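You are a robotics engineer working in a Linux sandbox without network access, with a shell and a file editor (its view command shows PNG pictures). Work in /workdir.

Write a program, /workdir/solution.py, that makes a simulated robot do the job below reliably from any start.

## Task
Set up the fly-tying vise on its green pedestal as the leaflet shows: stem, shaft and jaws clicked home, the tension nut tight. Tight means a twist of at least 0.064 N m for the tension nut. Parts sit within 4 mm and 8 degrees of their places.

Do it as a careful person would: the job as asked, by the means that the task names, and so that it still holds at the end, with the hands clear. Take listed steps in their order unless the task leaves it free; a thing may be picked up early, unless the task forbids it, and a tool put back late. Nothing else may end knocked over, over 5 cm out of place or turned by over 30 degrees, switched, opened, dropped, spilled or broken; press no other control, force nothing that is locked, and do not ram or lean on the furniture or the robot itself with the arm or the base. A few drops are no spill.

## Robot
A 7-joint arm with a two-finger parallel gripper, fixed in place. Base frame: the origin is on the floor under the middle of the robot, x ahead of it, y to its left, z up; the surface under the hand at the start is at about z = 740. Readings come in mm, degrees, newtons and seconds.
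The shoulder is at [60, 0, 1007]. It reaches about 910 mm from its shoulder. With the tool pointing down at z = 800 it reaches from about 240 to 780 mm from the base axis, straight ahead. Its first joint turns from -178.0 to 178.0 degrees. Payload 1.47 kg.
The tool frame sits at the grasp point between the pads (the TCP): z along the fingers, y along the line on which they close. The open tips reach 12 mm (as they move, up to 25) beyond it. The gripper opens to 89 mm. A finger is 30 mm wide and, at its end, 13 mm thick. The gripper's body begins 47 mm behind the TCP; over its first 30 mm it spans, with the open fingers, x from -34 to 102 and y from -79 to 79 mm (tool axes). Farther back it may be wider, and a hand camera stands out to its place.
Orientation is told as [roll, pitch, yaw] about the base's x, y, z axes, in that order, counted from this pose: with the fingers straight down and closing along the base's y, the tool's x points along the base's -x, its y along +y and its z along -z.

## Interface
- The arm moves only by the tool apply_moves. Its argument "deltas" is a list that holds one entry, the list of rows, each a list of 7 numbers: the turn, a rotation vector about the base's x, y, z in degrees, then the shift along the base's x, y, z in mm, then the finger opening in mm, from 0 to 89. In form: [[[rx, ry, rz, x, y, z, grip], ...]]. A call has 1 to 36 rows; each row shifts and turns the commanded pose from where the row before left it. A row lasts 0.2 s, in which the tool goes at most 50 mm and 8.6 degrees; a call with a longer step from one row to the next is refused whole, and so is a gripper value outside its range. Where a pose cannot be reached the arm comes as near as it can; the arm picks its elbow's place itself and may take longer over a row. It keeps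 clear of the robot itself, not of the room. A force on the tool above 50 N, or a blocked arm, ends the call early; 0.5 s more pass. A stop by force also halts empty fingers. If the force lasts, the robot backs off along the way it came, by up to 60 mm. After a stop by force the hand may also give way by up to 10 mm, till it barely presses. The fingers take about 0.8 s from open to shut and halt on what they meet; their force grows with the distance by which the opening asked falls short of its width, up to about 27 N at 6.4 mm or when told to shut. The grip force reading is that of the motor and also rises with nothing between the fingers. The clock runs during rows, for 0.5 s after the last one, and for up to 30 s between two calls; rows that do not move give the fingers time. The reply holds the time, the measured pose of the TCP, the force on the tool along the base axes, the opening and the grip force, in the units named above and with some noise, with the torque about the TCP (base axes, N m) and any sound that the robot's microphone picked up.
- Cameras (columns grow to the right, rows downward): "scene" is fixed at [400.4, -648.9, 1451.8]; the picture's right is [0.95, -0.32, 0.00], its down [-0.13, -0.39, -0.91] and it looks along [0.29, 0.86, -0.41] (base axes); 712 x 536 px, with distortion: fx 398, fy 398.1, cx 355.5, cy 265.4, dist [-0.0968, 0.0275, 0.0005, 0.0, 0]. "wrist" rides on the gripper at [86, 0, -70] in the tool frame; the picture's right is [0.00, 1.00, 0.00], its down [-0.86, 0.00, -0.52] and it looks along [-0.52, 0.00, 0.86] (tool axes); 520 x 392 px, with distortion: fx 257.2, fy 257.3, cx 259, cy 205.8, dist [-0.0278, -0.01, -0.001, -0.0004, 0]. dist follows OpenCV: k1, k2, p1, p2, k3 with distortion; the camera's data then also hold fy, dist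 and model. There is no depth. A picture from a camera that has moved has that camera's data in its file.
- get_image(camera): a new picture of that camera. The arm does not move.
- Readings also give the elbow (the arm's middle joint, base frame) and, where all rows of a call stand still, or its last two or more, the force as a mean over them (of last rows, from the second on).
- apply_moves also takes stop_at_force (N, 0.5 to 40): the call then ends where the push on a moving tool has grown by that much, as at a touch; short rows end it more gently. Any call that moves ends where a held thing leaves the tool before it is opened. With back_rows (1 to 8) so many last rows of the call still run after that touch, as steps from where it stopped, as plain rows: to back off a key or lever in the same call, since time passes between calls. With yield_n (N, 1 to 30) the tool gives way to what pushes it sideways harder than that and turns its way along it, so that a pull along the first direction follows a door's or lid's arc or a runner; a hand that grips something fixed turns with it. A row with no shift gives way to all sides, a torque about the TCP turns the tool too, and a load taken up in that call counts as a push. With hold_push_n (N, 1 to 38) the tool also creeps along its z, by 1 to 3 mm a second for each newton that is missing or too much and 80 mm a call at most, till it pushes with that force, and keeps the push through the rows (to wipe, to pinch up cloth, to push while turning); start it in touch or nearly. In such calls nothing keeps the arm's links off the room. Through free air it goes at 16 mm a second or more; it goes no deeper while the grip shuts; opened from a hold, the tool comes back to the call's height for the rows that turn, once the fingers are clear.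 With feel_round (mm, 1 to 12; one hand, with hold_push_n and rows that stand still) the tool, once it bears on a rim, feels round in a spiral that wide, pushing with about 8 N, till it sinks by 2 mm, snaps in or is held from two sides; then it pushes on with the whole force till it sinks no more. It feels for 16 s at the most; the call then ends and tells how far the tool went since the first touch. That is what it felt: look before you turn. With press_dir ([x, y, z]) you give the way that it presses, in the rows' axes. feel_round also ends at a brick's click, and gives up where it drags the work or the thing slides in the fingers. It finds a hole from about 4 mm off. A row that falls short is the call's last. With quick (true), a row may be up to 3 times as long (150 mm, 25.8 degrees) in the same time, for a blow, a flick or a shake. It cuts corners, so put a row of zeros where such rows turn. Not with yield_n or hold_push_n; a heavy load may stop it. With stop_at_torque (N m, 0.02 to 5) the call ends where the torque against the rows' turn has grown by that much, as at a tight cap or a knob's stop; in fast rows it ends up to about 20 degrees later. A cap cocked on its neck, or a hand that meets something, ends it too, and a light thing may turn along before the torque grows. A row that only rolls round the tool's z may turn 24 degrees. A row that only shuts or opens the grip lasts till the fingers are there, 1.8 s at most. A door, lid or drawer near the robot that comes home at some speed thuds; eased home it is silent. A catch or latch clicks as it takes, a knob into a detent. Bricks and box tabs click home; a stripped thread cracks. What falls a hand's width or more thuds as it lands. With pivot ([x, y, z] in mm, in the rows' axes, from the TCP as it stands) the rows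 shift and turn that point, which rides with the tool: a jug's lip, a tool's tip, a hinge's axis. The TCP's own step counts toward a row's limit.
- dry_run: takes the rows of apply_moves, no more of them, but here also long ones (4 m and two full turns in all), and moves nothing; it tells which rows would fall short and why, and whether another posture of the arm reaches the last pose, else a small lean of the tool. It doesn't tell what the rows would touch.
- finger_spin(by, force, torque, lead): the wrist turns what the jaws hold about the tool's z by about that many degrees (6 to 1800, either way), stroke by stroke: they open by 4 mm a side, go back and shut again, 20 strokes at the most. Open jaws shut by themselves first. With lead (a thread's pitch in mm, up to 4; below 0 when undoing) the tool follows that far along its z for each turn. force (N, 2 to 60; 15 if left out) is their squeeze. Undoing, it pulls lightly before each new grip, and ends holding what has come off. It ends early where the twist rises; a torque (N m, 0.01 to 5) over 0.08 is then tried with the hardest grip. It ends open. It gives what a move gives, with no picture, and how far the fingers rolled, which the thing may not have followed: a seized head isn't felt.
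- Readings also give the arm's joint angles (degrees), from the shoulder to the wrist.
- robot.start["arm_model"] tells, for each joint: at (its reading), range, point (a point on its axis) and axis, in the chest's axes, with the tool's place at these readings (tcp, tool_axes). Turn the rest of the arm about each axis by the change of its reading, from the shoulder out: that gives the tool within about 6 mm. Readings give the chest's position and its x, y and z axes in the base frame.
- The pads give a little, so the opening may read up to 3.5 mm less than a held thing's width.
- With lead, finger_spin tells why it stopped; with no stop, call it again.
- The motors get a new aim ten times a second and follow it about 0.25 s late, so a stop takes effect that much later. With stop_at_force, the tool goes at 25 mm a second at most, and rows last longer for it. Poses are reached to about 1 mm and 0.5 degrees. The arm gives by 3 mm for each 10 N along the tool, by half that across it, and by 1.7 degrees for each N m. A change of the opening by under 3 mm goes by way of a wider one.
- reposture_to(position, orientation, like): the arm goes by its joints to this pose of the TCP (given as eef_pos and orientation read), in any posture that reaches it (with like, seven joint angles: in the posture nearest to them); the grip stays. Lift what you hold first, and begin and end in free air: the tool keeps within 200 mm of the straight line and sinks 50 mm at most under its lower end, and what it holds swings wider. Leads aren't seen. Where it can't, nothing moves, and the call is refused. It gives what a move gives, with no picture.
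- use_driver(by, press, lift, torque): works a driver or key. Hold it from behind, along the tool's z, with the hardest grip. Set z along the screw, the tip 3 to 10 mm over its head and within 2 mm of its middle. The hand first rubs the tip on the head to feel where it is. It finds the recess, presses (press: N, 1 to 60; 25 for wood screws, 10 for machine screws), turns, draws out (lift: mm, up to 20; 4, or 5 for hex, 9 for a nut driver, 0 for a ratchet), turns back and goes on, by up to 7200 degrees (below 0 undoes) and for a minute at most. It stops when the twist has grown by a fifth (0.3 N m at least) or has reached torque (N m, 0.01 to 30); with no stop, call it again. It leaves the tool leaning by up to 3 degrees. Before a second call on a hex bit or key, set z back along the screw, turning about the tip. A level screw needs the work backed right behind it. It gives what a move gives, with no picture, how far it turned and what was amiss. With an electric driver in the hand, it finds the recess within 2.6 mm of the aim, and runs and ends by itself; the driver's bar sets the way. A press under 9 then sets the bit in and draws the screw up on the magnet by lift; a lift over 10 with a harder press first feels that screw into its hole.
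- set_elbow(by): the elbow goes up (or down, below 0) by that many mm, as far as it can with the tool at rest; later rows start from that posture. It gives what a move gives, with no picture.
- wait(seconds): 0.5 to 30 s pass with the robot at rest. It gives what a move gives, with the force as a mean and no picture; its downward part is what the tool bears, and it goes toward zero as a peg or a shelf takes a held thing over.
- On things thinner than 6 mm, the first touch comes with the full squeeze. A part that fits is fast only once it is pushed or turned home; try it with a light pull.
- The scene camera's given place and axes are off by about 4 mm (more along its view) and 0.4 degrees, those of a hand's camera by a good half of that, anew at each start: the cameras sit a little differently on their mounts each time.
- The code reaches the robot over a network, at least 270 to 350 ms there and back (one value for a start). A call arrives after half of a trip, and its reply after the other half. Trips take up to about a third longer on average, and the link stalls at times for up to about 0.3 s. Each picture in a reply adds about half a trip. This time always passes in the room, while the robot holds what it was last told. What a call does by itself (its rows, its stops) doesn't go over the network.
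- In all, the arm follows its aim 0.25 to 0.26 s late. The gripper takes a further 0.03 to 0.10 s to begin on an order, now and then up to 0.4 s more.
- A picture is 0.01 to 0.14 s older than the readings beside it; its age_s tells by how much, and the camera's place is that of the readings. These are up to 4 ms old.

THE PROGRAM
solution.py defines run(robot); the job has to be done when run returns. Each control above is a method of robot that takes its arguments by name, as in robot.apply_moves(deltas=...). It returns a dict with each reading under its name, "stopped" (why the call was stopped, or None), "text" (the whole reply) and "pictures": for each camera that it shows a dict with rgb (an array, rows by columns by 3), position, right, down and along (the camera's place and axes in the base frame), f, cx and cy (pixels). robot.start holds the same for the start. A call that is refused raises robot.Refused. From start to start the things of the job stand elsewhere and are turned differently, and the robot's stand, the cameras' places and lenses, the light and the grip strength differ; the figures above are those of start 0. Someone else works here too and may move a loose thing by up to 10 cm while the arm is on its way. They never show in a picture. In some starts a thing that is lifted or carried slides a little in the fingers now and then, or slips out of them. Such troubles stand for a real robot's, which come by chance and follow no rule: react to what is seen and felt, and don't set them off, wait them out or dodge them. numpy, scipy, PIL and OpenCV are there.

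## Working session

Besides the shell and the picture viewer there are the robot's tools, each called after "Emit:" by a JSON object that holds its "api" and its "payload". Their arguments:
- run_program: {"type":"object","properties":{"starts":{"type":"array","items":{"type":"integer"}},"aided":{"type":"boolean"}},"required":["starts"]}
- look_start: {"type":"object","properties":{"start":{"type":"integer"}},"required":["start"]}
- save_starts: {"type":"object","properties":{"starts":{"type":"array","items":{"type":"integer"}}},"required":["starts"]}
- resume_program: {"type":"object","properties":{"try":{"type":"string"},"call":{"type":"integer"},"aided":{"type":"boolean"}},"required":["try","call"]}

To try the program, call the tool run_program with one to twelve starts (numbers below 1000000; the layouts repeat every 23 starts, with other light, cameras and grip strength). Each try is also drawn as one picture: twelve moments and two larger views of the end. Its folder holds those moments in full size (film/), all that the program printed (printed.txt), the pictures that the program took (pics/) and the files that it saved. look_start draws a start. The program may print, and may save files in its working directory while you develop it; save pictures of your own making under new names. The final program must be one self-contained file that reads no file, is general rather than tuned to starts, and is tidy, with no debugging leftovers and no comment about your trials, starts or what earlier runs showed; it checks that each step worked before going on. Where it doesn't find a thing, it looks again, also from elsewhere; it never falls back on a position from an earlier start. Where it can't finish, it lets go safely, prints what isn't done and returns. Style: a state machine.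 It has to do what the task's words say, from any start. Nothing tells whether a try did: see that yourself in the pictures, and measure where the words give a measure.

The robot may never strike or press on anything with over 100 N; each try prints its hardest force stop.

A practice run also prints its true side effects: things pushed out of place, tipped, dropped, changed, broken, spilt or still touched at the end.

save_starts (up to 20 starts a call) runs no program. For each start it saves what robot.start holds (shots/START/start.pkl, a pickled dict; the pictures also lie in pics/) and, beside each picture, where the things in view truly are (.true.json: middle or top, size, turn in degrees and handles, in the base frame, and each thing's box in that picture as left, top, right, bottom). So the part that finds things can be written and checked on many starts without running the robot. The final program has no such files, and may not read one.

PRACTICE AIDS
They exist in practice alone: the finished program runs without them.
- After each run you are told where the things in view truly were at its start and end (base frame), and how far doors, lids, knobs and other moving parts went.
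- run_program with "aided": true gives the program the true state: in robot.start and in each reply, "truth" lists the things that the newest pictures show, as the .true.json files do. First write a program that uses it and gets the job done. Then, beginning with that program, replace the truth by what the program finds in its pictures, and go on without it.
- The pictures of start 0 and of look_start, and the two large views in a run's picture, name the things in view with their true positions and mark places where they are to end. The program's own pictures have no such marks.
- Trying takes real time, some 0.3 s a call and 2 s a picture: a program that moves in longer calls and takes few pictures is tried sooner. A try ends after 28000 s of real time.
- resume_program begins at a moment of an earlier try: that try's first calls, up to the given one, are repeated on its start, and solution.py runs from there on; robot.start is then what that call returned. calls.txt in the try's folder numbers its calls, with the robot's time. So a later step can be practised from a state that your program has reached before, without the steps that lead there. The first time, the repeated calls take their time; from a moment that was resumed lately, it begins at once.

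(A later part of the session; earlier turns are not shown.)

```bash
cd /workdir; cat src/j_job.py
```

```text
# ---------------------------------------------------------------------------
# The job, as a state machine. Each state is a method that returns the next
# state; a Setback in any of them leads to recover.
# ---------------------------------------------------------------------------

SURVEY = ((420, 6, (-45, -15, 15, 45)), (500, 20, (44, 22, 0, -22, -44)),
          (590, 37, (-42.5, -25.5, -8.5, 8.5, 25.5, 42.5)))      # reach, tilt and bearings of its pictures
SIDE_LEANS = (15, 35, 55)
MOST_VISITS = 14        # to one state for one part
REVIEW = ("stacker funnel", "head", CRADLE, PLATE)      # what later steps may disturb
HOME = 2.5              # a part this near to its place is home
THREAD = 4.7            # the nut's way along the thread
EASING = 3.0            # the hand rises so much as it drags, which takes weight off the pedestal
TIGHT = 0.15            # the twist asked for on the nut, in N m


class Job:
    def __init__(self, robot):
        self.robot, self.arm, self.world = robot, Arm(robot), World()
        self.world.floor = TABLE + 165      # until it is known what stands on the table
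        self.ahead = 0.0                    # the bearing of the table's middle
        self.part = self.transfer = self.grasp = self.stroke = None
        self.held = None                    # the part's pose in the hand
        self.imprint = None                 # how it looked there
        self.hanging = None                 # the way down in the hand's axes, when it was last looked at
        self.unchecked = None               # the part that is thought to be on the vise, until that is seen
        self.exit = None                    # a pose to which the hand can back out
        self.last_seen = {}
        self.to_park, self.avoid, self.drags = [], [], []
        self.parking = self.engaged = self.turned = self.stale = self.reviewing = False
        self.tight = False                  # the nut
        self.to_review = list(REVIEW)
        self.visits, self.setbacks = Counter(), Counter()

    def run(self):
        state = self.find_pedestal
        while state:
            self.visits[state.__name__, self.part] += 1
            if self.visits[state.__name__, self.part] > MOST_VISITS and state != self.give_up:
                state = self.give_up
            try:
                state = state()
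            except (Setback, self.robot.Refused) as setback:
                print(f"{self.part.name if self.part else 'table'}: {setback}")
                state = self.recover

    # Helpers ---------------------------------------------------------------

    @property
    def load(self):
        return None if self.held is None else (self.part.shape, self.held)

    @property
    def fast(self):
        """The parts that have clicked, and the nut once it is tight."""
        return CLICKING[:max(self.arm.clicks, 0)] + (NUT,) * self.tight

    @property
    def loose(self):
        """The parts on the vise that have yet to be made fast."""
        return [part for name, part in PARTS.items()
                if name in (*CLICKING, NUT) and name in self.world.mounted and name not in self.fast]

    def travel(self, joints, direct=True):
        """Goes to a posture; where the arm refuses the direct way, by a higher one."""
        for stage in self.world.route(self.arm.joints, joints, self.arm.opening, self.load, direct):
            try:
                self.arm.jump(stage)
            except NoWay:
                if not direct:
                    raise
                return self.travel(joints, False)
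            self.exit = None

    def posture(self, tool, near, loyalty=20.0):
        found = self.world.posture(tool, near, loyalty)
        if not found:
            raise NoWay("a pose is out of reach")
        return found[0]

    def hop(self, tool):
        """A short move through free air: by the joints, which is the more exact, if they need turn but little."""
        found = self.world.posture(tool, self.arm.joints, 5.0)
        if found and np.abs(found[0] - self.arm.joints).max() < 25:
            self.arm.jump(found[0])
        elif not self.arm.move(tool, 3, 4):
            raise Setback("the hand met something")

    def back_out(self):
        """Leaves a tight spot the way that the hand came. Tells whether it could."""
        way_out, self.exit = self.exit, None
        return way_out is None or self.arm.move(way_out, 5, 5 if self.load else 8)

    def look_from(self, postures):
        pictures = []
        for joints in postures:
            with suppress(NoWay):
                self.travel(joints)
                if not self.load:
                    self.arm.fingers(WIDE_OPEN)
                pictures.append(self.arm.look())
        if not pictures:
            raise Setback("there is no place to look from")
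        return pictures

    def look_at(self, name, target, distance, count=3, leans=(0, 28, 50)):
        return self.look_from(self.world.views(target, count, distance, self.arm.joints, (name,), leans, self.load))

    def look_beside(self, part, at):
        """Pictures of the whole of a part on the vise."""
        return self.look_at(part.name, apply(at, part.shape.middle), 95 + 0.7 * part.shape.radius, 3, SIDE_LEANS)

    def look_down(self, places):
        """Pictures from high above the table, for places given as reach, bearing and tilt."""
        def postures_above():
            for place in places:
                for tool in [shift(up * Z) @ survey_pose(*place) for up in (0, 40, 80, 120)]:
                    found = self.world.posture(tool, self.arm.joints)
                    if found and self.world.room(found[0], WIDE_OPEN, self.load) > 15:
                        yield found[0]
                        break
        return self.look_from(postures_above())

    def measure(self, name, guesses, spread, pictures):
        """The best match of a thing among those near it."""
        shape = PARTS[name].shape if name in PARTS else self.world.shapes[name]
        screens = self.world.screens(apply(guesses[0], shape.middle), (name,), shape.radius + 90)
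        return best_fit(shape, guesses, spread, pictures, screens)

    def sight_pedestal(self):
        """Measures the pedestal anew; after a setback from farther off, with the parts that may have swung."""
        world, at = self.world, self.world.poses["pedestal"]
        swinging = [name for name in (CRADLE, SIGHT_ARM) if name in world.mounted and self.stale]
        distance = 310 if swinging else 230 if "stem" in world.mounted else 150
        pictures = self.look_at("pedestal", apply(at, (10, 0, 25)), distance)
        guesses = []
        for reach, least in ((0, 0.5), (30, 0.38), (110, 0.33)):
            guesses.append(search(PEDESTAL, at, reach, range(-12, 13, 2), pictures, 2 + reach // 100) if reach else at)
            match = self.measure("pedestal", guesses, FLAT, pictures)
            if match.score > least:
                break
        else:
            raise Setback("the pedestal is not where it was")
        world.move("pedestal", match.at)
        self.stale = gap(at, match.at)[0] > 30
        for name in swinging:
            guess = search(PARTS[name].shape, world.poses[name], 0, range(0, 360, 2), pictures)
            match = self.measure(name, [world.poses[name], guess], (0.1, 0.1, 0.1, 0.1, 0.1, 3), pictures)
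            if match.score > 0.33:
                world.move(name, match.at)

    def sight_mounted(self, name, target=None):
        """Measures a part on the vise anew: as a whole, or from close by at one place."""
        world, shape, at = self.world, PARTS[name].shape, self.world.poses[name]
        if name == "stem":
            at = pose(at[:3, 3], frame(at[:3, 2], world.poses["pedestal"][:3, 0]))
        pictures = self.look_beside(PARTS[name], at) if target is None else self.look_at(name, target, 110, 3, SIDE_LEANS)
        guesses = [at, search(shape, at, 6, range(-30, 31, 2) if name in TILLERS else (0,), pictures)]
        match = self.measure(name, guesses, (1.5, 1.5, 1, 1, 1, 0.01) if name == "stem" else (2, 2, 1.5, 3, 3, 4), pictures)
        if match.score < 0.3:
            raise Setback(f"the {name} is not where it was")
        world.move(name, match.at)

    def sight_held(self):
        """A picture in the hand's own frame."""
        picture = self.arm.look()
        picture.carrier, picture.opening = np.eye(4), self.arm.opening + 3
        return picture

    def take_imprint(self, picture):
        shape, pivot = self.part.shape, apply(inverse(self.held), 15 * Z)
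        seen = fit(shape, self.held, (0.7, 0.3, 0.01, 0.5, 1, 0.5), [picture], schedule=FINE, pivot=pivot)
        self.imprint, self.hanging = Imprint(shape, seen.at, picture), -self.arm.tool[2, :3]

    def slid(self):
        """Tells whether the part has slid in the fingers, and notes by how much. One
        picture tells little of depth, so it is taken to slide a way that it has hung."""
        if self.arm.opening < 0.6 * self.grasp.width:
            raise Setback("it slipped out of the fingers")
        picture = self.sight_held()
        ways = [unit(way * (1, 0, 1)) for way in (self.hanging, -self.arm.tool[2, :3])]
        step = min(40 / self.part.shape.radius, 3)
        motions = [(shift(length * way) @ turn(Y, k * step, 15 * Z), 0.004 * abs(k) + 0.003 * abs(length))
                   for way in ways for length in np.arange(-3, 12, 0.6) for k in range(-8, 9)]
        share, motion = max(((self.imprint.agreement(motion, picture) - doubt, motion) for motion, doubt in motions),
                            key=lambda pair: pair[0])
        if share < self.imprint.agreement(np.eye(4), picture) + 0.12:
            return False
        self.held = motion @ self.held
        askew = self.part.spare is not None and abs(self.held[2, 2]) < np.cos(np.radians(5))
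        self.grasp = replace(self.grasp, tool=inverse(self.held), fitting=self.grasp.fitting and not askew)
        self.take_imprint(picture)
        return True

    def suppose(self, at):
        """Takes the part to be on the vise, no longer in the hand."""
        self.world.mount(self.part.name, at)
        self.held, self.unchecked, self.engaged = None, self.part, False

    def short_of(self, distance):
        """The tool's pose with the part so far short of its goal."""
        return shift(-distance * self.transfer.way) @ self.transfer.goal @ inverse(self.held)

    def left(self):
        """How far the held part still has to go."""
        return (self.transfer.goal - self.arm.tool @ self.held)[:3, 3] @ self.transfer.way

    def press(self, force, end):
        """Pushes the held part until it is so near to its goal, or comes no farther."""
        before = np.inf
        while end + 0.5 < (left := self.left()) < before - 0.7:
            self.arm.push(self.transfer.way, force, left - end)
            before = left

    def close_on(self, tool, width):
        """Goes from a pose behind the tool's pose to that pose, and grasps."""
        arm = self.arm
        self.exit = arm.aim
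        slacks = [(tips[:, 2] - self.world.level(tips)).min() for opening in (arm.grip, width)
                  for tips in [apply(tool, box_corners(hand_boxes(opening)[:4]).reshape(-1, 3))]]
        if min(slacks) > 2.5:
            arm.move(tool, 3, 4)
        elif arm.move(tool @ shift(0, 0, -5), 3, 4):
            arm.move(shift(-(slacks[0] + 2) * Z) @ tool, 0.7, 2)
        miss = (inverse(tool) @ arm.tool)[:3, 3]
        self.world.misses.append(finger_tips(tool, width))
        if miss[2] < -2.5:
            raise Setback("the fingers met something on their way")
        for opening in (width - 7, 0) if width > 40 else (0,):      # empty fingers would dig into the table
            arm.fingers(opening)
            if not max(width - 4, 0.6 * width) < arm.opening < width + 2:
                raise Setback(f"the fingers closed to {arm.opening:.1f} mm instead of {width:.1f}")
        self.world.misses.pop()
        return miss * (1, 0, 1)

    def pinch_pose(self, poses, opening, near):
        """Of the tool poses the one that is best reached from straight behind, and the posture there."""
        options = [(found, tool) for tool in poses if (found := pick_posture(self.world, tool, opening, np.zeros(3)))]
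        if not options:
            raise Setback("the hand has no room")
        (_, joints), tool = min(options, key=lambda pair: pair[0][0] + abs(pair[0][1][6] - near[6]) / 1000)
        return tool, joints

    # States: getting to know the table -------------------------------------

    def find_pedestal(self):
        pictures = [Picture(shot) for shot in self.robot.start["pictures"].values()]
        start = bearing(self.arm.tool[:3, 3] - SHOULDER)
        for side in (0, -35, 35, -70):
            contrast, at = max((Overview([picture], 2500).green_patch() for picture in pictures),
                               key=lambda pair: pair[0])
            if contrast > 0.42:
                self.ahead = bearing(at[:3, 3] - SHOULDER)
                return self.survey
            pictures = self.look_down([(500, start + side, 25)])
        raise Setback("the pedestal is not to be seen")

    def survey(self):
        world, pictures = self.world, []
        first = world.cloth is None
        for _ in range(2):
            offset = RANDOM.uniform(-11, 11) if pictures or not first else 0
            way = 1 if wrap(bearing(self.arm.tool[:3, 3] - SHOULDER) - self.ahead) < 0 else -1
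            pictures += self.look_down([(max(reach + 3 * offset, 420), self.ahead + way * side + offset, tilt)
                                        for reach, tilt, sides in SURVEY for side in sides])
            take_stock(world, pictures, first)
            if all(name in world.poses for name in PARTS) or not first:
                break
        self.stale = True
        return self.calibrate if first else self.choose

    def calibrate(self):
        """Corrects the camera's mount, and with it the pedestal's pose, in close pictures."""
        world, at = self.world, self.world.poses["pedestal"]
        pictures = self.look_at("pedestal", apply(at, (10, 0, 25)), 150, 4)
        pictures += self.look_at("pedestal", apply(at, SOCKET), 105)
        screens, fits = world.screens(at[:3, 3], ("pedestal",)), []
        for mount in (self.arm.mount.copy(), CAMERA_MOUNT):
            self.arm.mount[:] = mount
            fits.append((fit(PEDESTAL, at, FLAT, pictures, screens, ROUGH + FINE, True), self.arm.mount.copy()))
        match, self.arm.mount[:] = max(fits, key=lambda pair: pair[0].score)
        if match.score < 0.42:
            self.arm.mount[:], world.cloth = CAMERA_MOUNT, None
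            raise Setback("the pedestal is not where it was")
        world.move("pedestal", match.at)
        self.stale = False
        return self.choose

    # States: one part -------------------------------------------------------

    def choose(self):
        pending = [part for part in PARTS.values() if part.name not in self.world.mounted]
< truncated lines 293-370 >
...lf.transfer:
            self.parking = True
            self.transfer = plan_parking(world, part, choice, [world.poses["pedestal"]] + self.avoid)
        if not self.transfer:
            raise Setback("there is no place to lay it")
        self.grasp = self.transfer.grasp
        return self.carry if self.load else self.take

    def clear_away(self, name):
        if not name or name in self.to_park:
            raise Setback("the hand has no room for it")
        self.to_park.insert(0, name)
        return self.choose

    def slide(self):
        arm, name, (tool, above, step) = self.arm, self.part.name, self.stroke
        arm.fingers(STROKE_OPENING)
        self.travel(above)
        self.exit = arm.aim
        if not arm.move(shift(5 * Z) @ tool, 3, 4):
            raise Setback("the fingers met something on their way")
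        arm.move(shift(-3 * Z) @ tool, 0.7, 2)
        arm.wipe(step, 4)
        self.world.move(name, shift(step) @ self.world.poses[name])
        self.exit = shift(30 * Z) @ arm.aim
        self.back_out()
        return self.find

    def take(self):
        arm, world, part, transfer = self.arm, self.world, self.part, self.transfer
        arm.fingers(min(arm.grip, self.grasp.width + FINGER_PLAY))
        self.travel(transfer.above)
        arm.fingers(self.grasp.width + FINGER_PLAY)
        glance = self.measure(part.name, [transfer.at], (1, 1, 1, 1, 1, 1), [arm.look()])
        if glance.score < 0.2 and self.visits["take", part] != 3:
            world.drop(part.name)
            return self.hunt
        miss = self.close_on(transfer.at @ self.grasp.tool, self.grasp.width)
        pull = world.pull(part.name)
        self.held = shift(-miss) @ inverse(self.grasp.tool)
        world.drop(part.name), world.handled.add(part.name)
        self.take_imprint(self.sight_held())
        self.exit = shift(pull + LIFT * Z) @ arm.aim
        if (pull.any() and not arm.move(shift(pull) @ arm.aim, 2, 8)) or not arm.move(self.exit, 3, 8):
            self.last_seen[part.name], self.held = arm.tool[:3, 3], None
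            raise Setback("it does not come free")
        return self.carry

    def carry(self):
        transfer = self.transfer
        self.travel(self.posture(self.short_of(transfer.depth + 30), transfer.before))
        if self.slid():
            return self.plan
        self.exit = self.arm.aim
        if self.parking:
            return self.lay_down
        if self.part.name == PLATE:
            return self.slot_in
        self.hop(self.short_of(transfer.depth + 4.5))
        return self.put_on

    def lay_down(self):
        self.arm.move(self.short_of(self.transfer.short or -3), 1.5, 3)
        if self.left() > self.transfer.short + 6:
            raise Setback("it met something on its way down")
        return self.let_go

    def put_on(self):
        """Pushes the part along its way. Where it sticks, the hand feels round for the way."""
        arm, part, way = self.arm, self.part, self.transfer.way
        end, slack = (THREAD, 1.4) if part.name == NUT else (self.transfer.short, HOME)
        force, clicks = 4 if way[2] < -0.5 else 3, arm.clicks
        self.engaged, self.unchecked = True, None
        for radius in (2.5, 4, 4, 5, 0):
            self.press(force, end)
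            if self.left() < -2 * HOME:
                raise Setback("it went past its place")
            if arm.clicks < clicks:
                raise Setback("it pushed another part loose")
            if self.left() < end + slack or arm.clicks > clicks:
                break
            if not radius:
                raise Setback(f"it sticks {self.left():.1f} mm short of its place")
            arm.push(way, force, 8, feel_round=radius)
        if part.name in CLICKING and not self.transfer.short:
            for harder in (1, 1.5, 2, 2.5):
                if arm.clicks == clicks:
                    arm.push(way, force * harder, 6)
            if arm.clicks == clicks:
                arm.push(-way, 2.5, 6)
                if self.left() > HOME + 1:
                    raise Setback("it does not click")
            arm.clicks = CLICKING.index(part.name) + 1
        return self.tighten if part.name == NUT else self.let_go

    def slot_in(self):
        """Lowers the plate into its clip, which would swing along if the hand felt round. Seen edge-on,
        the plate may have slid unnoticed; so it is in once it goes well below where the clip's rim was felt."""
        arm, way, rim = self.arm, self.transfer.way, self.part.depth
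        self.engaged, self.unchecked = True, None
        for aside in (0, 0.9, -0.9, 3.4, 0, -1.8, 1.8):
            self.hop(self.short_of(rim + 10) @ shift(aside * Y))
            self.press(4, self.transfer.short)
            left = self.left()
            if left < -2 * HOME:
                raise Setback("it went past its place")
            if left < rim - 5:
                return self.let_go
            rim = max(rim, left)
            arm.move(shift(-(self.part.depth + 6) * way) @ arm.aim, 2, 5)
        raise Setback("it does not go into its clip")

    def tighten(self):
        arm, goal, way = self.arm, self.transfer.goal, self.transfer.way
        depth = self.held
        arm.push(way, 1.5, 0)
        self.suppose(arm.tool @ self.held)
        for _ in range(7):
            self.tight = arm.spin(540, TIGHT)
            if self.tight or NUT not in [part.name for part in self.loose[:1]]:
                break
            self.hop(shift(goal[:3, 3] - way * ((goal - arm.tool @ depth)[:3, 3] @ way)) @ pose(
                axes=frame(way, arm.tool[:3, 0])) @ shift(-depth[:3, 3]))
        self.exit = arm.aim @ shift(0, 0, -LIFT)
        self.back_out()
        return self.choose

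    def let_go(self):
        arm, world, part = self.arm, self.world, self.part
        if part.name not in CLICKING and not (self.parking and self.transfer.short):
            arm.push(self.transfer.way, 1, 0)
        if self.parking:
            world.put(part.name, part.shape, self.transfer.goal)
            self.held, self.to_park = None, [name for name in self.to_park if name != part.name]
        else:
            self.suppose(arm.tool @ self.held)
        self.exit = arm.aim @ shift(0, 0, -LIFT)
        arm.fingers(self.grasp.width + FINGER_PLAY)
        self.back_out()
        return self.choose

    def check(self):
        """Looks whether the part sits in its place."""
        world, part, pictures = self.world, self.part, []
        self.sight_pedestal()
        if part.base in TILLERS:
            self.sight_mounted(part.base)
        goal, way = world.goal(part)
        for swings in ((0,), range(0, 360, 3) if part.base == "stem" and part.spins == 1 else (0,)):
            pictures += self.look_beside(part, goal)
            line = scattered([goal @ turn(Z, angle) for angle in swings],
                             -np.outer(np.arange(0, part.depth + 8, 1.5), way))
            guesses = [goal, line[rate(part.shape, line, pictures, 1.5).argmax()]]
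            guesses.append(polish(part.shape, guesses[1], (1, 1, 2, 3, 3, 4), pictures)[0])
            match = self.measure(part.name, guesses, (2, 2, 3, 3, 3, 4), pictures)
            if match.score > 0.36:
                break
        if part.name == CUP:
            match.at = by_mouth(match.at, pictures)
        offset = goal[:3, 3] - match.at[:3, 3]
        left, tilt = offset @ way, angle_between(match.at[:3, 2], goal[:3, 2])
        if match.score < 0.27 or norm(offset - left * way) > 4 or tilt > 12:
            self.last_seen[part.name], self.unchecked = goal[:3, 3], None
            self.tight &= part.name != NUT
            world.drop(part.name)
            if match.score > 0.27:
                world.put(part.name, part.shape, match.at)
            raise Setback("it is not on the vise")
        world.mount(part.name, match.at)
        if left > HOME * (1 + self.reviewing) and part.name not in self.fast:
            return self.press_down if part.base == "stem" and part.name != "head" else self.regrip
        if part in self.loose:
            return self.regrip
        self.unchecked = part if part.name in TILLERS else None
        return self.straighten if self.unchecked else self.choose

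    def regrip(self):
        """Takes hold again of a part that is on its way but not home."""
        world, part = self.world, self.part
        self.transfer = transfer = plan_fitting(world.without(part.name), part, grasps(part))
        if not transfer:
            raise Setback("the hand has no room for it")
        self.grasp = grasp = transfer.grasp
        tool = shift((world.poses[part.name] - transfer.goal)[:3, 3]) @ transfer.goal @ grasp.tool
        self.arm.fingers(grasp.width + FINGER_PLAY)
        self.travel(self.posture(tool @ shift(0, 0, -LIFT), transfer.before))
        self.held = shift(-self.close_on(tool, grasp.width)) @ inverse(grasp.tool)
        self.take_imprint(self.sight_held())
        world.drop(part.name)
        self.exit = self.short_of(part.depth + 30)
        return self.put_on

    def press_down(self):
        """Pushes a ring down the stem with the finger tips."""
        arm, world, part = self.arm, self.world, self.part
        goal, way = world.goal(part)
        top = part.shape.bounds[0, 1, 2] + tip_reach(11.5)
        left = (goal - world.poses[part.name])[:3, 3] @ way
        tools = [goal @ pose((0, 0, top + left + 10), frame(-Z, heading(side))) for side in range(0, 360, 45)]
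        tool, above = self.pinch_pose(tools, 14, arm.joints)
        arm.fingers(14 + FINGER_PLAY)
        self.travel(above)
        self.exit = arm.aim
        if arm.move(tool, 3, 4):
            arm.fingers(11.5)
            arm.move(shift((left + 12) * way) @ tool, 1.5, 5)
            arm.fingers(20)
        self.back_out()
        return self.check

    def straighten(self):
        """Turns a part that swings about the stem to its place."""
        arm, world, part = self.arm, self.world, self.part
        name = SIGHT_ARM if part.name == PLATE else part.name
        swing = wrap(bearing(world.poses["pedestal"][:3, 0]) - bearing(world.poses[name][:3, 0]))
        if abs(swing) < 1 + 0.2 * self.visits["straighten", part]:
            self.unchecked = None
            return self.choose
        at, (spot, width) = world.poses[part.name], TILLERS[part.name]
        level = pose(apply(at, spot) + tip_reach(width) * Z, frame(Z, at[:3, 0]))
        tool, above = self.pinch_pose([level @ pose(axes=frame(-Z, side)) for side in (X, -X)], width, arm.joints)
        arm.fingers(width + FINGER_PLAY)
        self.travel(above)
        self.exit = arm.aim
        if arm.move(tool, 3, 3):
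            arm.fingers(width + 0.5)
            count = int(abs(swing) / 6) + 1
            for share in np.arange(1, count + 1) / count:
                if not arm.move(turn(Z, swing * share, world.poses["stem"][:3, 3]) @ tool, 3, 5):
                    break
            world.move(name, arm.tool @ inverse(tool) @ world.poses[name])
            self.exit = arm.aim @ shift(0, 0, -LIFT)
            arm.fingers(width + FINGER_PLAY)
        self.back_out()
        self.sight_mounted(name)
        return self.straighten

    # States: the pedestal ---------------------------------------------------

    def turn_pedestal(self):
        """Plans the pedestal's turn, and which parts have to be laid elsewhere."""
        world = self.world
        while self.stale:
            self.sight_pedestal()
        self.drags, self.to_park = plan_drags(world) if self.visits["drag", self.part] < 10 else ([], [])
        self.avoid = [at for _, at in self.drags]
        if not self.drags:
            self.turned = True
            loose = [name for name in PARTS if not world.in_holder(name)]
            self.to_park = list(awkward_parts(world, world.poses["pedestal"], loose))
        return self.choose if self.to_park or self.turned else self.drag

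    def drag(self):
        arm, world, handle = self.arm, self.world, self.drags[0][0]
        stops = [at for _, at in takewhile(lambda step: step[0] is handle, self.drags[:4])]
        start = world.poses["pedestal"]
        tools = [start @ tool for tool in handle.tools() if reachable(world, start @ tool, [stops[-1] @ tool])]
        tool, above = self.pinch_pose(tools, handle.width, arm.joints)
        arm.fingers(handle.width + FINGER_PLAY)
        self.travel(above)
        self.stale = True
        tool = tool @ shift(self.close_on(tool, handle.width) * Z)
        for at in stops:
            moved = arm.move(shift(EASING * Z) @ at @ inverse(start) @ tool, 3, 30)
            self.exit = arm.aim @ shift(0, 0, -LIFT - 15)
            if not moved:
                raise Setback("the pedestal does not slide")
            world.move("pedestal", at)
        arm.fingers(handle.width + 14)
        self.back_out()
        return self.turn_pedestal

    # States: setbacks and the end -------------------------------------------

    def recover(self):
        arm, world = self.arm, self.world
        self.setbacks[self.part] += 1
        arm.rest()
        if self.load and arm.opening < 0.6 * self.grasp.width:
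            self.last_seen[self.part.name], self.held = arm.tool[:3, 3], None
            if self.engaged:
                self.suppose(self.transfer.goal)
        if not self.load and (arm.grip == 0 or arm.grip < arm.opening - 2):
            arm.fingers(arm.opening + FINGER_PLAY)
        if not self.back_out() and self.engaged:
            return self.let_go
        self.engaged, self.stale = False, True
        if world.cloth is None:
            return self.survey if "pedestal" in world.poses else self.find_pedestal
        return self.survey if self.setbacks[self.part] % 3 == 0 and not self.load else self.choose

    def inspect(self):
        """Has the parts checked again that later steps may have disturbed."""
        if not self.to_review:
            return self.finish
        self.unchecked, self.reviewing = PARTS[self.to_review.pop(0)], True
        return self.choose

    def give_up(self):
        """Lays down what the hand holds."""
        with suppress(Setback, self.robot.Refused):
            self.back_out()
            if self.load:
                self.parking = True
                self.transfer = plan_parking(self.world, self.part, [self.grasp], [self.world.poses["pedestal"]])
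                if self.transfer:
                    self.travel(self.transfer.before)
                    self.lay_down()
                    self.let_go()
        return self.finish

    def finish(self):
        with suppress(Setback, self.robot.Refused):
            self.look_down([(400, self.ahead, 0)])
        undone = [name for name, part in PARTS.items() if name not in self.world.mounted or part is self.unchecked]
        print(f"Not done: {', '.join(undone)}." if undone else "The vise is set up.")
        return None


def run(robot):
    Job(robot).run()
```

```bash
cd /workdir; cat src/f_plan.py src/e_arm.py; cat dev/hook.py
```

```text
# ---------------------------------------------------------------------------
# What stands where, and moves and views that keep clear of it.
# ---------------------------------------------------------------------------

OPEN_MARGINS = vec(1.5, 1.5, 1.5, 1.5, 4, 4, 5, 5, 5, 5)    # for each of the hand's boxes
SHUT_MARGINS = vec(0.2, 0.2, 0.2, 0.2, 1, 1, 4, 4, 4, 4)
FINGER_PLAY = 9.0
LIFT = 45.0
BEHIND = -45.0              # the elbow stays ahead of this
MAST = vec(-105, 170)       # the camera mast on the robot's stand


class World:
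    def __init__(self):
        self.shapes, self.poses = {}, {}
        self.mounted = []               # the parts that are on the pedestal
        self.floor = TABLE              # the hand stays above this
        self.border = np.zeros((0, 3))  # points round the known part of the table
        self.cloth = None               # the table's colour
        self.handled = set()            # the parts that the hand has taken
        self.blanks = []                # parts, and places where they only seemed to be
        self.misses = []                # where the finger tips were in grasps that failed
        self.cache = {}

    def copy(self):
        other = copy.copy(self)
        other.shapes, other.poses, other.mounted = dict(self.shapes), dict(self.poses), list(self.mounted)
        other.cache = {}
        return other

    def without(self, name):
        if name not in self.cache:
            other = self.copy()
            other.drop(name)
            self.cache[name] = other
        return self.cache[name]

    def put(self, name, shape, at):
        self.shapes[name], self.poses[name] = shape, at
        self.cache = {}

    def drop(self, name):
        self.shapes.pop(name, None), self.poses.pop(name, None)
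        self.mounted = [other for other in self.mounted if other != name]
        self.cache = {}

    def mount(self, name, at):
        self.drop(name)
        self.put(name, PARTS[name].shape, at)
        self.mounted.append(name)

    def move(self, name, at):
        """Moves a thing, and with it all that is mounted on it."""
        motion = at @ inverse(self.poses[name])
        self.put(name, self.shapes[name], at)
        for other in self.mounted:
            if PARTS[other].base == name:
                self.move(other, motion @ self.poses[other])

    def goal(self, part):
        """The part's place and its way there, going by the thing that it sits on."""
        vise = self.poses[part.base]
        if part.base != "pedestal":
            vise = vise @ inverse(PARTS[part.base].goal)
        return vise @ part.goal, vise[:3, :3] @ part.way

    def in_holder(self, name):
        if name not in HOLDERS or name not in self.poses:
            return False
        board, seat, _ = HOLDERS[name]
        middle = PARTS[name].shape.middle
        return norm(apply(self.poses[name], middle) - apply(self.poses[board] @ seat, middle)) < 8

    def pull(self, name):
        """The move that frees a part of its holder."""
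        return -HOLDERS[name][2] * self.poses[name][:3, 0] if self.in_holder(name) else np.zeros(3)

    def cloud(self, skip=()):
        if skip not in self.cache:
            clouds = [apply(self.poses[name], shape.cloud) for name, shape in self.shapes.items() if name not in skip]
            self.cache[skip] = np.vstack(clouds + [np.zeros((1, 3))])
        return self.cache[skip]

    def level(self, points, grow=0.0):
        """The height of what lies under each point: table, board or pedestal."""
        heights = np.full(len(points), self.floor)
        slabs = [(name, vec(BOARD_SIDE, BOARD_SIDE), BOARD_TOP) for name in BOARDS]
        for name, size, top in slabs + [("pedestal", PEDESTAL_SIZE[:2], PEDESTAL_SIZE[2])]:
            if name in self.poses:
                over = (np.abs(apply(inverse(self.poses[name]), points)[:, :2]) < size / 2 + grow).all(1)
                heights[over] = np.maximum(heights[over], TABLE + top)
        return heights

    def height(self, shape, at):
        """How far a thing's lowest point is above what lies under it."""
        cloud = apply(at, shape.cloud)
        return (cloud[:, 2] - self.level(cloud, -2)).min()

    def on_table(self, point):
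        return cv2.pointPolygonTest(np.float32(self.border[:, :2]), floats(point[:2]), False) > 0

    def screens(self, point, skip=(), within=130):
        """The things near a point that may hide it."""
        return [(shape, self.poses[name]) for name, shape in self.shapes.items() if name not in skip
                and np.linalg.norm(apply(self.poses[name], shape.cloud) - point, axis=1).min() < within]

    def box_room(self, at, boxes, margins):
        """How much farther than their margins the boxes are from all things."""
        corners = apply(at, box_corners(boxes).reshape(-1, 3))
        heights = (corners[:, 2] - self.level(corners, 1.0)).reshape(-1, 8).min(1)
        room = (heights - np.where(margins > 1.5, margins, 0.2)).min()
        if room >= 0:
            cloud = self.cloud()
            near = cloud[((cloud > corners.min(0) - 30) & (cloud < corners.max(0) + 30)).all(1)]
            if len(near):
                room = min(room, (box_distances(boxes, apply(inverse(at), near)).min(1) - margins).min())
        return min(room, 25.0)

    def hand_room(self, tool, opening, margins=OPEN_MARGINS):
        return self.box_room(tool, hand_boxes(opening), margins)

    def arm_room(self, joints):
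        tool, (_, elbow, wrist, flange) = forward(joints)
        centres = np.array([elbow, (elbow + wrist) / 2, (elbow + 3 * wrist) / 4, wrist, flange,
                            flange - 55 * tool[:3, 2], flange - 110 * tool[:3, 2]])
        radii = vec(75, 65, 65, 75, 55, 55, 60)
        cloud = self.cloud()
        cloud = cloud[cloud[:, 2] > centres[:, 2].min() - 100]
        room = min((centres[:, 2] - radii - self.floor - 20).min(), elbow[0] - BEHIND)
        room = min(room, (np.linalg.norm(centres[:, :2] - MAST, axis=1) - vec(110, 120, *[135] * 5)).min())
        if len(cloud):
            room = min(room, (np.linalg.norm(cloud - centres[:, None], axis=2).min(1) - radii).min())
        ends = np.vstack([centres[3:], apply(tool, [(0, 0, 0), (90, 0, -85)])])
        trunk = np.c_[ends[:, :2] - SHOULDER[:2], np.maximum(ends[:, 2] - SHOULDER[2] - 40, 0)]
        return min(room, np.linalg.norm(trunk, axis=1).min() - 175)

    def room(self, joints, opening, load=None):
        """Room of the arm and hand, and of a load given as (shape, pose in the hand)."""
        tool = forward(joints)[0]
        room = min(self.arm_room(joints) + 10, self.hand_room(tool, opening))
        if load and room >= 0:
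            room = min(room, self.load_room(load[0], tool @ load[1]))
        return room

    def load_room(self, shape, at):
        return self.box_room(at, shape.bounds, np.full(len(shape.bounds), 2.0))

    def posture(self, tool, near=None, loyalty=400.0):
        """The best posture for a pose, and its cost; None if there is none."""
        options = postures(tool)
        if len(options):
            costs = strain(options)
            if near is not None:
                costs = costs + np.abs(options - near).max(1) / loyalty
            for k in np.argsort(costs)[:48:8]:
                if self.arm_room(options[k]) >= 0:
                    return options[k], costs[k]
        return None

    def route(self, start, goal, opening, load=None, direct=True):
        """Postures that lead from start to goal, farther out if need be."""
        def ways_out(joints):
            """Lengths and stops of the straight ways up, or back, from a posture."""
            tool, options = forward(joints)[0], [(0, [joints])]
            margin = min(self.room(joints, opening, load) - 2, 10)
            for way in [Z] + [-tool[:3, 2]] * int(tool[2, 2] > -0.97):
                stops = [joints]
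                for length in (50, 110, 190):
                    found = self.posture(shift(length * way) @ tool, stops[-1], 20.0)
                    if not found or strain(found[0]) > strain(joints) + 2.5 or not passable(stops[-1], found[0], margin):
                        break
                    stops = stops + [found[0]]
                    options.append((length, stops))
            return options

        def passable(first, second, margin):
            ends = [self.room(joints, opening, load) - 3 for joints in (first, second)]
            count = int(np.abs(second - first).max() / 2.5) + 2
            shares = np.arange(1, count) / count
            return all(self.room(first + (second - first) * share, opening, load)
                       >= min(margin, ends[0] + 120 * share, ends[1] + 120 * (1 - share))
                       for share in shares[np.argsort(np.arange(count - 1) % 4, kind="stable")])

        if direct and passable(start, goal, 18):
            return stages([start, goal])
        ends = sorted(product(ways_out(start), ways_out(goal)), key=lambda pair: pair[0][0] + pair[1][0])
        middle = (start + goal) / 2
        home = vec(bearing(forward(start)[0][:3, 3] + forward(goal)[0][:3, 3] - 2 * SHOULDER), -15, 0, 85,
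                   middle[4], 60, middle[6])
        for margin, via in product((18, 6), [[]] * direct + [[home]]):
            for (_, first), (_, last) in ends:
                across = [first[-1], *via, last[-1]]
                if all(passable(a, b, margin) for a, b in zip(across, across[1:])):
                    return stages(first + via + last[::-1])
        raise NoWay("no clear way for the arm")

    def views(self, target, count, distance, start, skip, leans, load):
        """Postures from which the hand's camera sees a point from several sides."""
        options = []
        for side, lean in product(np.arange(0, 360, 30) + RANDOM.uniform(0, 30), leans):
            for farther in (0, 20, 45, 75):
                tool = view_pose(target, side, lean, distance + farther)
                if all(self.hand_room(tool, opening) > 12 for opening in (WIDE_OPEN, 0)) and (
                        not load or self.load_room(load[0], tool @ load[1]) > 12):
                    found = self.posture(tool, start)
                    if found and found[1] < 4:
                        options.append((found[1] + farther / 50 + lean / 100, found[0],
                                        apply(tool, CAMERA_MOUNT[:3, 3])))
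                    break
        screens = self.screens(target, skip)
        options = [(cost + 3 * any(shape.hides(apply(inverse(at), [target]), apply(inverse(at), eye), 3)[0]
                                   for shape, at in screens), joints, eye) for cost, joints, eye in options]
        chosen, eyes = [], []
        while options and len(chosen) < count:
            def merit(option):
                spread = min([angle_between(option[2] - target, eye - target) for eye in eyes] + [55])
                return spread / 18 - option[0]
            _, joints, eye = options.pop(max(range(len(options)), key=lambda k: merit(options[k])))
            chosen.append(joints), eyes.append(eye)
        return sorted(chosen, key=lambda joints: joints[6], reverse=bool(start[6] > 0))


def view_pose(target, side, lean, distance):
    """The tool's pose with its camera on that side of the target, which it sees
    above the fingers."""
    axes = frame(-Z * np.cos(np.radians(lean)) - heading(side) * np.sin(np.radians(lean)), heading(side))
    return pose(target - axes @ (CAMERA_MOUNT[:3, 3] + distance * unit(vec(-0.22, 0, 1))), axes)


def survey_pose(reach, side, tilt):
    """The tool's pose for a picture from high above the table, tilted outward."""
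    outward = heading(side)
    axes = frame(-Z * np.cos(np.radians(tilt)) + outward * np.sin(np.radians(tilt)), outward)
    eye = vec(*SHOULDER[:2], TABLE + 285 + 0.7 * tilt) + reach * outward
    return pose(eye - axes @ CAMERA_MOUNT[:3, 3], axes)
# ---------------------------------------------------------------------------
# The robot's controls.
# ---------------------------------------------------------------------------

CREEP = 1.3     # how far a gentle push goes in one row


class Setback(Exception):
    """A step that did not work out and may be tried again."""


class NoWay(Setback):
    """A move that could not begin."""


def floats(values):
    return [float(value) for value in values]


class Arm:
    def __init__(self, robot):
        self.robot = robot
        self.mount = CAMERA_MOUNT.copy()
        self.grip = min(WIDE_OPEN, robot.start["opening"])
        self.clicks = 0     # the catches that were heard to take, and not to let go again
        self.note(robot.start)

    def note(self, reply, aim=None, trust=0.0):
        """Takes in a reply. The tool's pose is a blend of the joint angles, the
        pose reading and, as far as it is trusted, the pose that was asked for."""
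        self.stopped = reply["stopped"] or ""
        self.joints = vec(*reply["joint angles"])
        self.opening = reply["opening"]
        self.clicks += reply["text"].count("snap") - reply["text"].count("pop")
        axes = Rotation.from_euler("xyz", reply["orientation"], degrees=True).as_matrix() @ TOOL_DOWN
        self.tool = blend(forward(self.joints)[0], pose(reply["eef_pos"], axes), 0.2)
        self.aim = self.tool if aim is None or self.stopped else aim
        if gap(self.tool, self.aim)[0] < 1.5:
            self.tool = blend(self.tool, self.aim, trust)
        if "left the tool" in self.stopped:
            raise Setback("it slipped out of the fingers")

    def rows(self, row, count, **options):
        return self.robot.apply_moves(deltas=[[floats([*row, self.grip])] * int(count)], **options)

    def jump(self, joints):
        """Goes to a posture by the joints."""
        aim = forward(joints)[0]
        angles = Rotation.from_matrix(aim[:3, :3] @ TOOL_DOWN).as_euler("xyz", degrees=True)
        try:
            reply = self.robot.reposture_to(position=floats(aim[:3, 3]), orientation=floats(angles),
                                            like=floats(joints))
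        except self.robot.Refused as refusal:
            raise NoWay(f"the arm refused a move ({refusal})")
        self.note(reply, aim, 0.7)
        if self.stopped:
            raise Setback(f"a move was stopped ({self.stopped})")
        if np.abs(forward(self.joints)[1] - forward(joints)[1]).max() > 40:
            raise Setback("the arm took another posture")

    def move(self, target, step, force):
        """Goes straight to a pose in rows of that length. Tells whether it got
        there without meeting that force."""
        distance, twist = gap(self.aim, target)
        count = min(36, int(max(distance / step, twist / 2)) + 1)
        row = np.r_[rotvec(target @ inverse(self.aim)), target[:3, 3] - self.aim[:3, 3]] / count
        self.note(self.rows(row, count, stop_at_force=force), target, 0.3)
        return not self.stopped

    def push(self, way, force, length, **options):
        """Creeps along way for about that length, with no more than that force."""
        count = np.clip(length / CREEP + 3, 4, 36)
        self.note(self.rows(np.zeros(6), count, press_dir=floats(way), hold_push_n=force, **options))

    def wipe(self, step, force):
        """Goes along a level surface while it presses down with that force."""
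        calls = int(norm(step) / 80) + 1
        for _ in range(calls):
            self.note(self.rows(np.r_[0, 0, 0, step / calls / 30], 30, press_dir=floats(-Z), hold_push_n=force))

    def spin(self, angle, torque):
        """Screws on what is between the fingers, and tells whether it got that tight.
        The hand follows less than the thread's pitch, so that it pulls rather than pushes."""
        self.note(self.robot.finger_spin(by=angle, force=15, torque=torque, lead=0.7))
        self.grip = min(self.opening, WIDE_OPEN)
        return "torque asked for" in self.stopped

    def fingers(self, opening):
        opening = float(np.clip(opening, 0, WIDE_OPEN))
        if abs(opening - self.grip) > 0.5:
            self.grip = opening
            self.note(self.rows(np.zeros(6), 1), self.aim, 0.3)

    def rest(self):
        self.note(self.robot.wait(seconds=0.5))

    def look(self):
        shot = self.robot.get_image(camera="wrist")["pictures"]["wrist"]
        return Picture(shot, self.tool, self.mount, self.opening)
import pickle, time, os, traceback, sys
np.set_printoptions(suppress=True,linewidth=200,precision=2)
TN={'red spool':'thread spool','yellow spool':'thread spool','stacker cup':'stacker cup','stacker funnel':'stacker funnel','stem':'vise stem','stop collar':'stop collar','bobbin cradle':'bobbin cradle','spacer sleeve':'spacer sleeve','sight arm':'sight plate arm','sight plate':'sight plate','head':'vise head','shaft':'rotary shaft','washer':'friction washer','crank':'crank handle','tension nut':'tension nut','jaws':'vise jaw','pedestal':'vise pedestal'}
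def L(*a):
    with open('log.txt','a') as f: print(*a,file=f)
def fmt(at): return '%s r%s'%(at[:3,3].round(1),rotvec(at).round(1))
def extra(reply):
    keys=('time_s','eef_pos','orientation','contact_force','moment','opening','gripper_force','joint angles','elbow','chest','mean force','joints allow','stops so far')
    return ' | '.join(l[:200] for l in reply['text'].split('\n') if l.strip() and not l.startswith(keys))
DRAW=[]
def snap(tag,shape,at,pictures,screens=(),S=300):
    ims=[]
    for p in pictures[:4]:
        _,uv,_=visible_edges(shape,at,p,screens)
        allv=p.project(apply(at,shape.cloud))[0]; allv=np.clip(allv,0,p.size)
        c=(allv.max(0)+allv.min(0))/2; k=S/((allv.max(0)-allv.min(0)).max()+60)
        M=np.array([[-k,0,S/2+k*c[0]],[0,-k,S/2+k*c[1]]]); im=cv2.warpAffine(p.rgb[:,:,::-1].copy(),M,(S,S),flags=cv2.INTER_CUBIC)
        im=(255*(im/255.)**.7).astype(np.uint8)
        for u in uv@M[:,:2].T+M[:,2]: cv2.circle(im,(int(u[0]*8),int(u[1]*8)),5,(0,255,0),-1,cv2.LINE_AA,3)
        cv2.putText(im,'%d %s'%(R.n,tag),(3,14),0,.45,(0,255,255),1); ims.append(im)
    cv2.imwrite('f%04d_%s.jpg'%(R.n,tag.replace(' ','_')),np.hstack(ims),[1,88])
class Recorder:
    def __init__(s,robot,n):
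        s.r=robot; s.start=robot.start; s.Refused=robot.Refused; s.n=n; s.last=[]; s.t=0
        if n: s.start=s.wait(seconds=.5)
    def __getattr__(s,name):
        def call(**k):
            try: d=getattr(s.r,name)(**k)
            except s.r.Refused as e: L('  ',s.n,name,'REFUSED',e,{x:np.round(y,1) for x,y in k.items() if x!='deltas'}); raise
            s.n+=1
            if d.get('truth'): s.last=d['truth']
            if name!='get_image':
                s.t=d['time_s']; e=extra(d)
                a={x:y for x,y in k.items() if x not in('deltas','press_dir')}
                if 'deltas' in k: a['sum']=np.array(k['deltas'][0])[:,3:6].sum(0).round(1).tolist(); a['n']=len(k['deltas'][0]); a['grip']=round(k['deltas'][0][-1][6],1)
                if name=='reposture_to':
                    a=''; er=np.abs(forward(vec(*d['joint angles']))[1]-forward(k['like'])[1]).max()
                    if er>12: e+=' ELBOW %.0f %s'%(er,np.round(k['like']))
                    if norm(vec(*d['contact_force']))>3.5: e+=' FORCE'
                if J.held is not None and J.transfer and not J.parking and name!='reposture_to':
                    axes=Rotation.from_euler("xyz",d["orientation"],degrees=True).as_matrix()@TOOL_DOWN
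                    o=(J.transfer.goal-blend(forward(vec(*d['joint angles']))[0],pose(d['eef_pos'],axes),.2)@J.held)[:3,3]; l=o@J.transfer.way
                    e='left %.1f side %s '%(l,(o-l*J.transfer.way).round(1))+e
                L('  ',s.n,name[:5],str(a).replace("'",''),'t',d['time_s'],d['eef_pos'],'F',d['contact_force'],'op',d['opening'],e)
            return d
        return call
def truth(name,at):
    if name not in TN or not R.last: return ''
    c=apply(at,(PARTS[name].shape if name in PARTS else PEDESTAL).middle); T=[t for t in R.last if t['name']==TN[name]]
    if not T: return 'no truth'
    t=min(T,key=lambda t:norm(c-t['centre'])); return 'err %s'%(c-t['centre']).round(1)
def dump(tag,pictures,**more):
    pickle.dump(([{k:v for k,v in q.__dict__.items() if k in('focal','centre','size','rgb','carrier','mount','opening')} for q in pictures],freeze(J),more),open('p%04d_%s.pkl'%(R.n,tag.replace(' ','_')),'wb'))
def freeze(J):
    w=J.world
    d={k:v for k,v in J.__dict__.items() if k in('ahead','last_seen','to_park','avoid','parking','turned','stale','tight','to_review','reviewing')}; d['unchecked']=J.unchecked and J.unchecked.name
    return d,{k:v for k,v in w.__dict__.items() if k not in('shapes','cache')},J.arm.mount,J.arm.clicks
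def thaw(J,z):
    d,wd,mount,J.arm.clicks=z; J.tight=NUT in d.pop('fast',()); J.__dict__.update(d); J.unchecked=PARTS.get(d.get('unchecked')); J.world.__dict__.update(wd); J.arm.mount[:]=mount
    J.world.shapes={n:PARTS[n].shape if n in PARTS else {**BOARDS,'pedestal':PEDESTAL,'leaflet':LEAFLET}[n] for n in J.world.poses}
_measure=Job.measure
def measure(s,name,guesses,spread,pictures):
    m=_measure(s,name,guesses,spread,pictures); shape=PARTS[name].shape if name in PARTS else s.world.shapes[name]
    rel=''
    if name in PARTS and STATE[0]!='take': g=s.world.poses['pedestal']; rel='rel %s r%s'%(((inverse(g)@m.at)[:3,3]-PARTS[name].goal[:3,3]).round(1),rotvec(inverse(g)@m.at@inverse(PARTS[name].goal)).round(1))
    L(' measure',name,'%.2f'%m.score,'moved',(m.at-guesses[0])[:3,3].round(1),rotvec(m.at@inverse(guesses[0])).round(1),rel,truth(name,m.at),len(pictures))
    if name!='pedestal' or m.score<.5: snap(STATE[0]+' '+name,shape,m.at,pictures,s.world.screens(apply(m.at,shape.middle),(name,)))
    if m.score<.36 and STATE[0]!='take': dump(STATE[0]+' '+name,pictures,guesses=guesses)
    return m
Job.measure=measure
_close=close_match
def close_match(part,world,pictures):
    m=_close(part,world,pictures); g=world.poses[part.name]
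    L(' close',part.name,'%.2f'%m.score,fmt(m.at),'moved',(apply(m.at,part.shape.middle)-apply(g,part.shape.middle)).round(1),'tilt %.0f'%angle_between(m.at[:3,2],Z),truth(part.name,m.at),len(pictures))
    snap('find '+part.name,part.shape,m.at,pictures,world.screens(apply(m.at,part.shape.middle),(part.name,)))
    if m.score<.45 or part.name==CUP: dump('find '+part.name,pictures)
    return m
_imp=Job.take_imprint
def take_imprint(s,picture):
    _imp(s,picture); s.ref=picture
Job.take_imprint=take_imprint
_slid=Job.slid
def slid(s):
    old,ref,imp,hang=s.held,s.ref,s.imprint,s.hanging; P=[]; sh=s.sight_held
    s.sight_held=lambda:(P.append(sh()),P[0])[1]
    try: r=_slid(s)
    finally: del s.sight_held
    T=[t for t in R.last if t['name']==TN[s.part.name]]; c=apply(s.arm.tool@s.held,s.part.shape.middle)
    tr=(s.arm.tool[:3,:3].T@(min(T,key=lambda t:norm(c-t['centre']))['centre']-c)).round(1) if T else ''
    mo=s.held@inverse(old); same=imp.agreement(np.eye(4),P[0])
    L(' slid',r,'true',tr,'%.2f'%same,*(('-> %.2f'%imp.agreement(mo,P[0]),(apply(mo,15*Z)-15*Z).round(1),rotvec(mo).round(1)) if r else ()))
    snap('held '+s.part.name,s.part.shape,s.held,[ref]+P)
    if r or same<.5: dump('held '+s.part.name,[ref]+P,old=old,hang=hang,tool=s.arm.tool)
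    return r
Job.slid=slid
_stock=take_stock
def take_stock(world,pictures,calibrate):
    if not calibrate or len(pictures)>16: dump('survey',pictures)
    _stock(world,pictures,calibrate); L(' stock',len(pictures),'missing',[n for n in PARTS if n not in world.poses],'leaflet' in world.poses)
_parts=find_parts
def find_parts(names,pictures,world,cells,any_way_up):
    if STATE[0]=='hunt': dump('hunt',pictures,cells=cells,names=names)
    _parts(names,pictures,world,cells,any_way_up)
    if STATE[0]=='hunt': L(' hunt',names,[fmt(world.poses[n]) for n in names if n in world.poses])
STATE=['']
_move=World.move
def move(s,name,at):
    if name in BOARDS:
        T=[t for t in R.last if t['name']==name.replace(' board',' parts board')]
        L(' board',name,'moved',(at-s.poses[name])[:3,3].round(1),rotvec(at@inverse(s.poses[name])).round(1),*[('err',(s.poses[name][:3,3]-t['centre'])[:2].round(1),(at[:3,3]-t['centre'])[:2].round(1)) for t in T])
    _move(s,name,at)
World.move=move
def wrap_state(name):
    f=getattr(Job,name)
    def g(s):
        STATE[0]=name; c=time.process_time()
        if name in('choose','turn_pedestal') and s.held is None: pickle.dump(freeze(s),open('ck%04d.pkl'%R.n,'wb'))
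        L('>',R.n,name,s.part and s.part.name,'cpu %.0f'%c)
        if name=='choose' and STOP and (STOP in s.world.mounted or STOP=='turned' and s.turned) and not s.unchecked: raise SystemExit
        try: r=f(s)
        except Setback as e: L('! SETBACK',R.n,name,s.part and s.part.name,e); raise
        if name=='calibrate': L(' mount',fmt(inverse(CAMERA_MOUNT)@s.arm.mount),'ped',fmt(s.world.poses['pedestal']),truth('pedestal',s.world.poses['pedestal']))
        if name=='plan' and s.transfer: T=s.transfer; L(' plan','park' if s.parking else 'fit','g%.1f c%.1f'%(T.grasp.cost,T.cost),'lean %.0f/%.0f'%(angle_between((T.at@T.grasp.tool)[:3,2],-Z) if T.at is not None else -1,angle_between((T.goal@T.grasp.tool)[:3,2],-Z)),'short',T.short,'w',T.grasp.width,fmt(T.grasp.tool),'%.0fs'%(time.process_time()-c))
        if name=='turn_pedestal': L(' drags',''.join('S' if h is AT_SOCKET else 'R' for h,_ in s.drags),'park',s.to_park,'%.0fs'%(time.process_time()-c))
        return r
    g.__name__=name; setattr(Job,name,g)
for name in 'find_pedestal survey calibrate choose aim find hunt plan slide take carry lay_down put_on slot_in tighten let_go check regrip press_down straighten turn_pedestal drag recover inspect give_up finish'.split(): wrap_state(name)
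RESUME=None; STOP=None
def run(robot):
    global R,J
    J=Job.__new__(Job); J.held=None
    R=Recorder(robot,int(RESUME[-8:-4]) if RESUME else 0); J.__init__(R); t=time.time()
    if RESUME:
        thaw(J,pickle.load(open(RESUME,'rb'))); J.find_pedestal=J.choose
    try: J.run()
    except SystemExit: pass
    except Exception: L(traceback.format_exc()); print(traceback.format_exc()[-900:])
    print('calls',R.n,'t %.0f cpu %.0f real %.0f'%(R.t,time.process_time(),time.time()-t))
```

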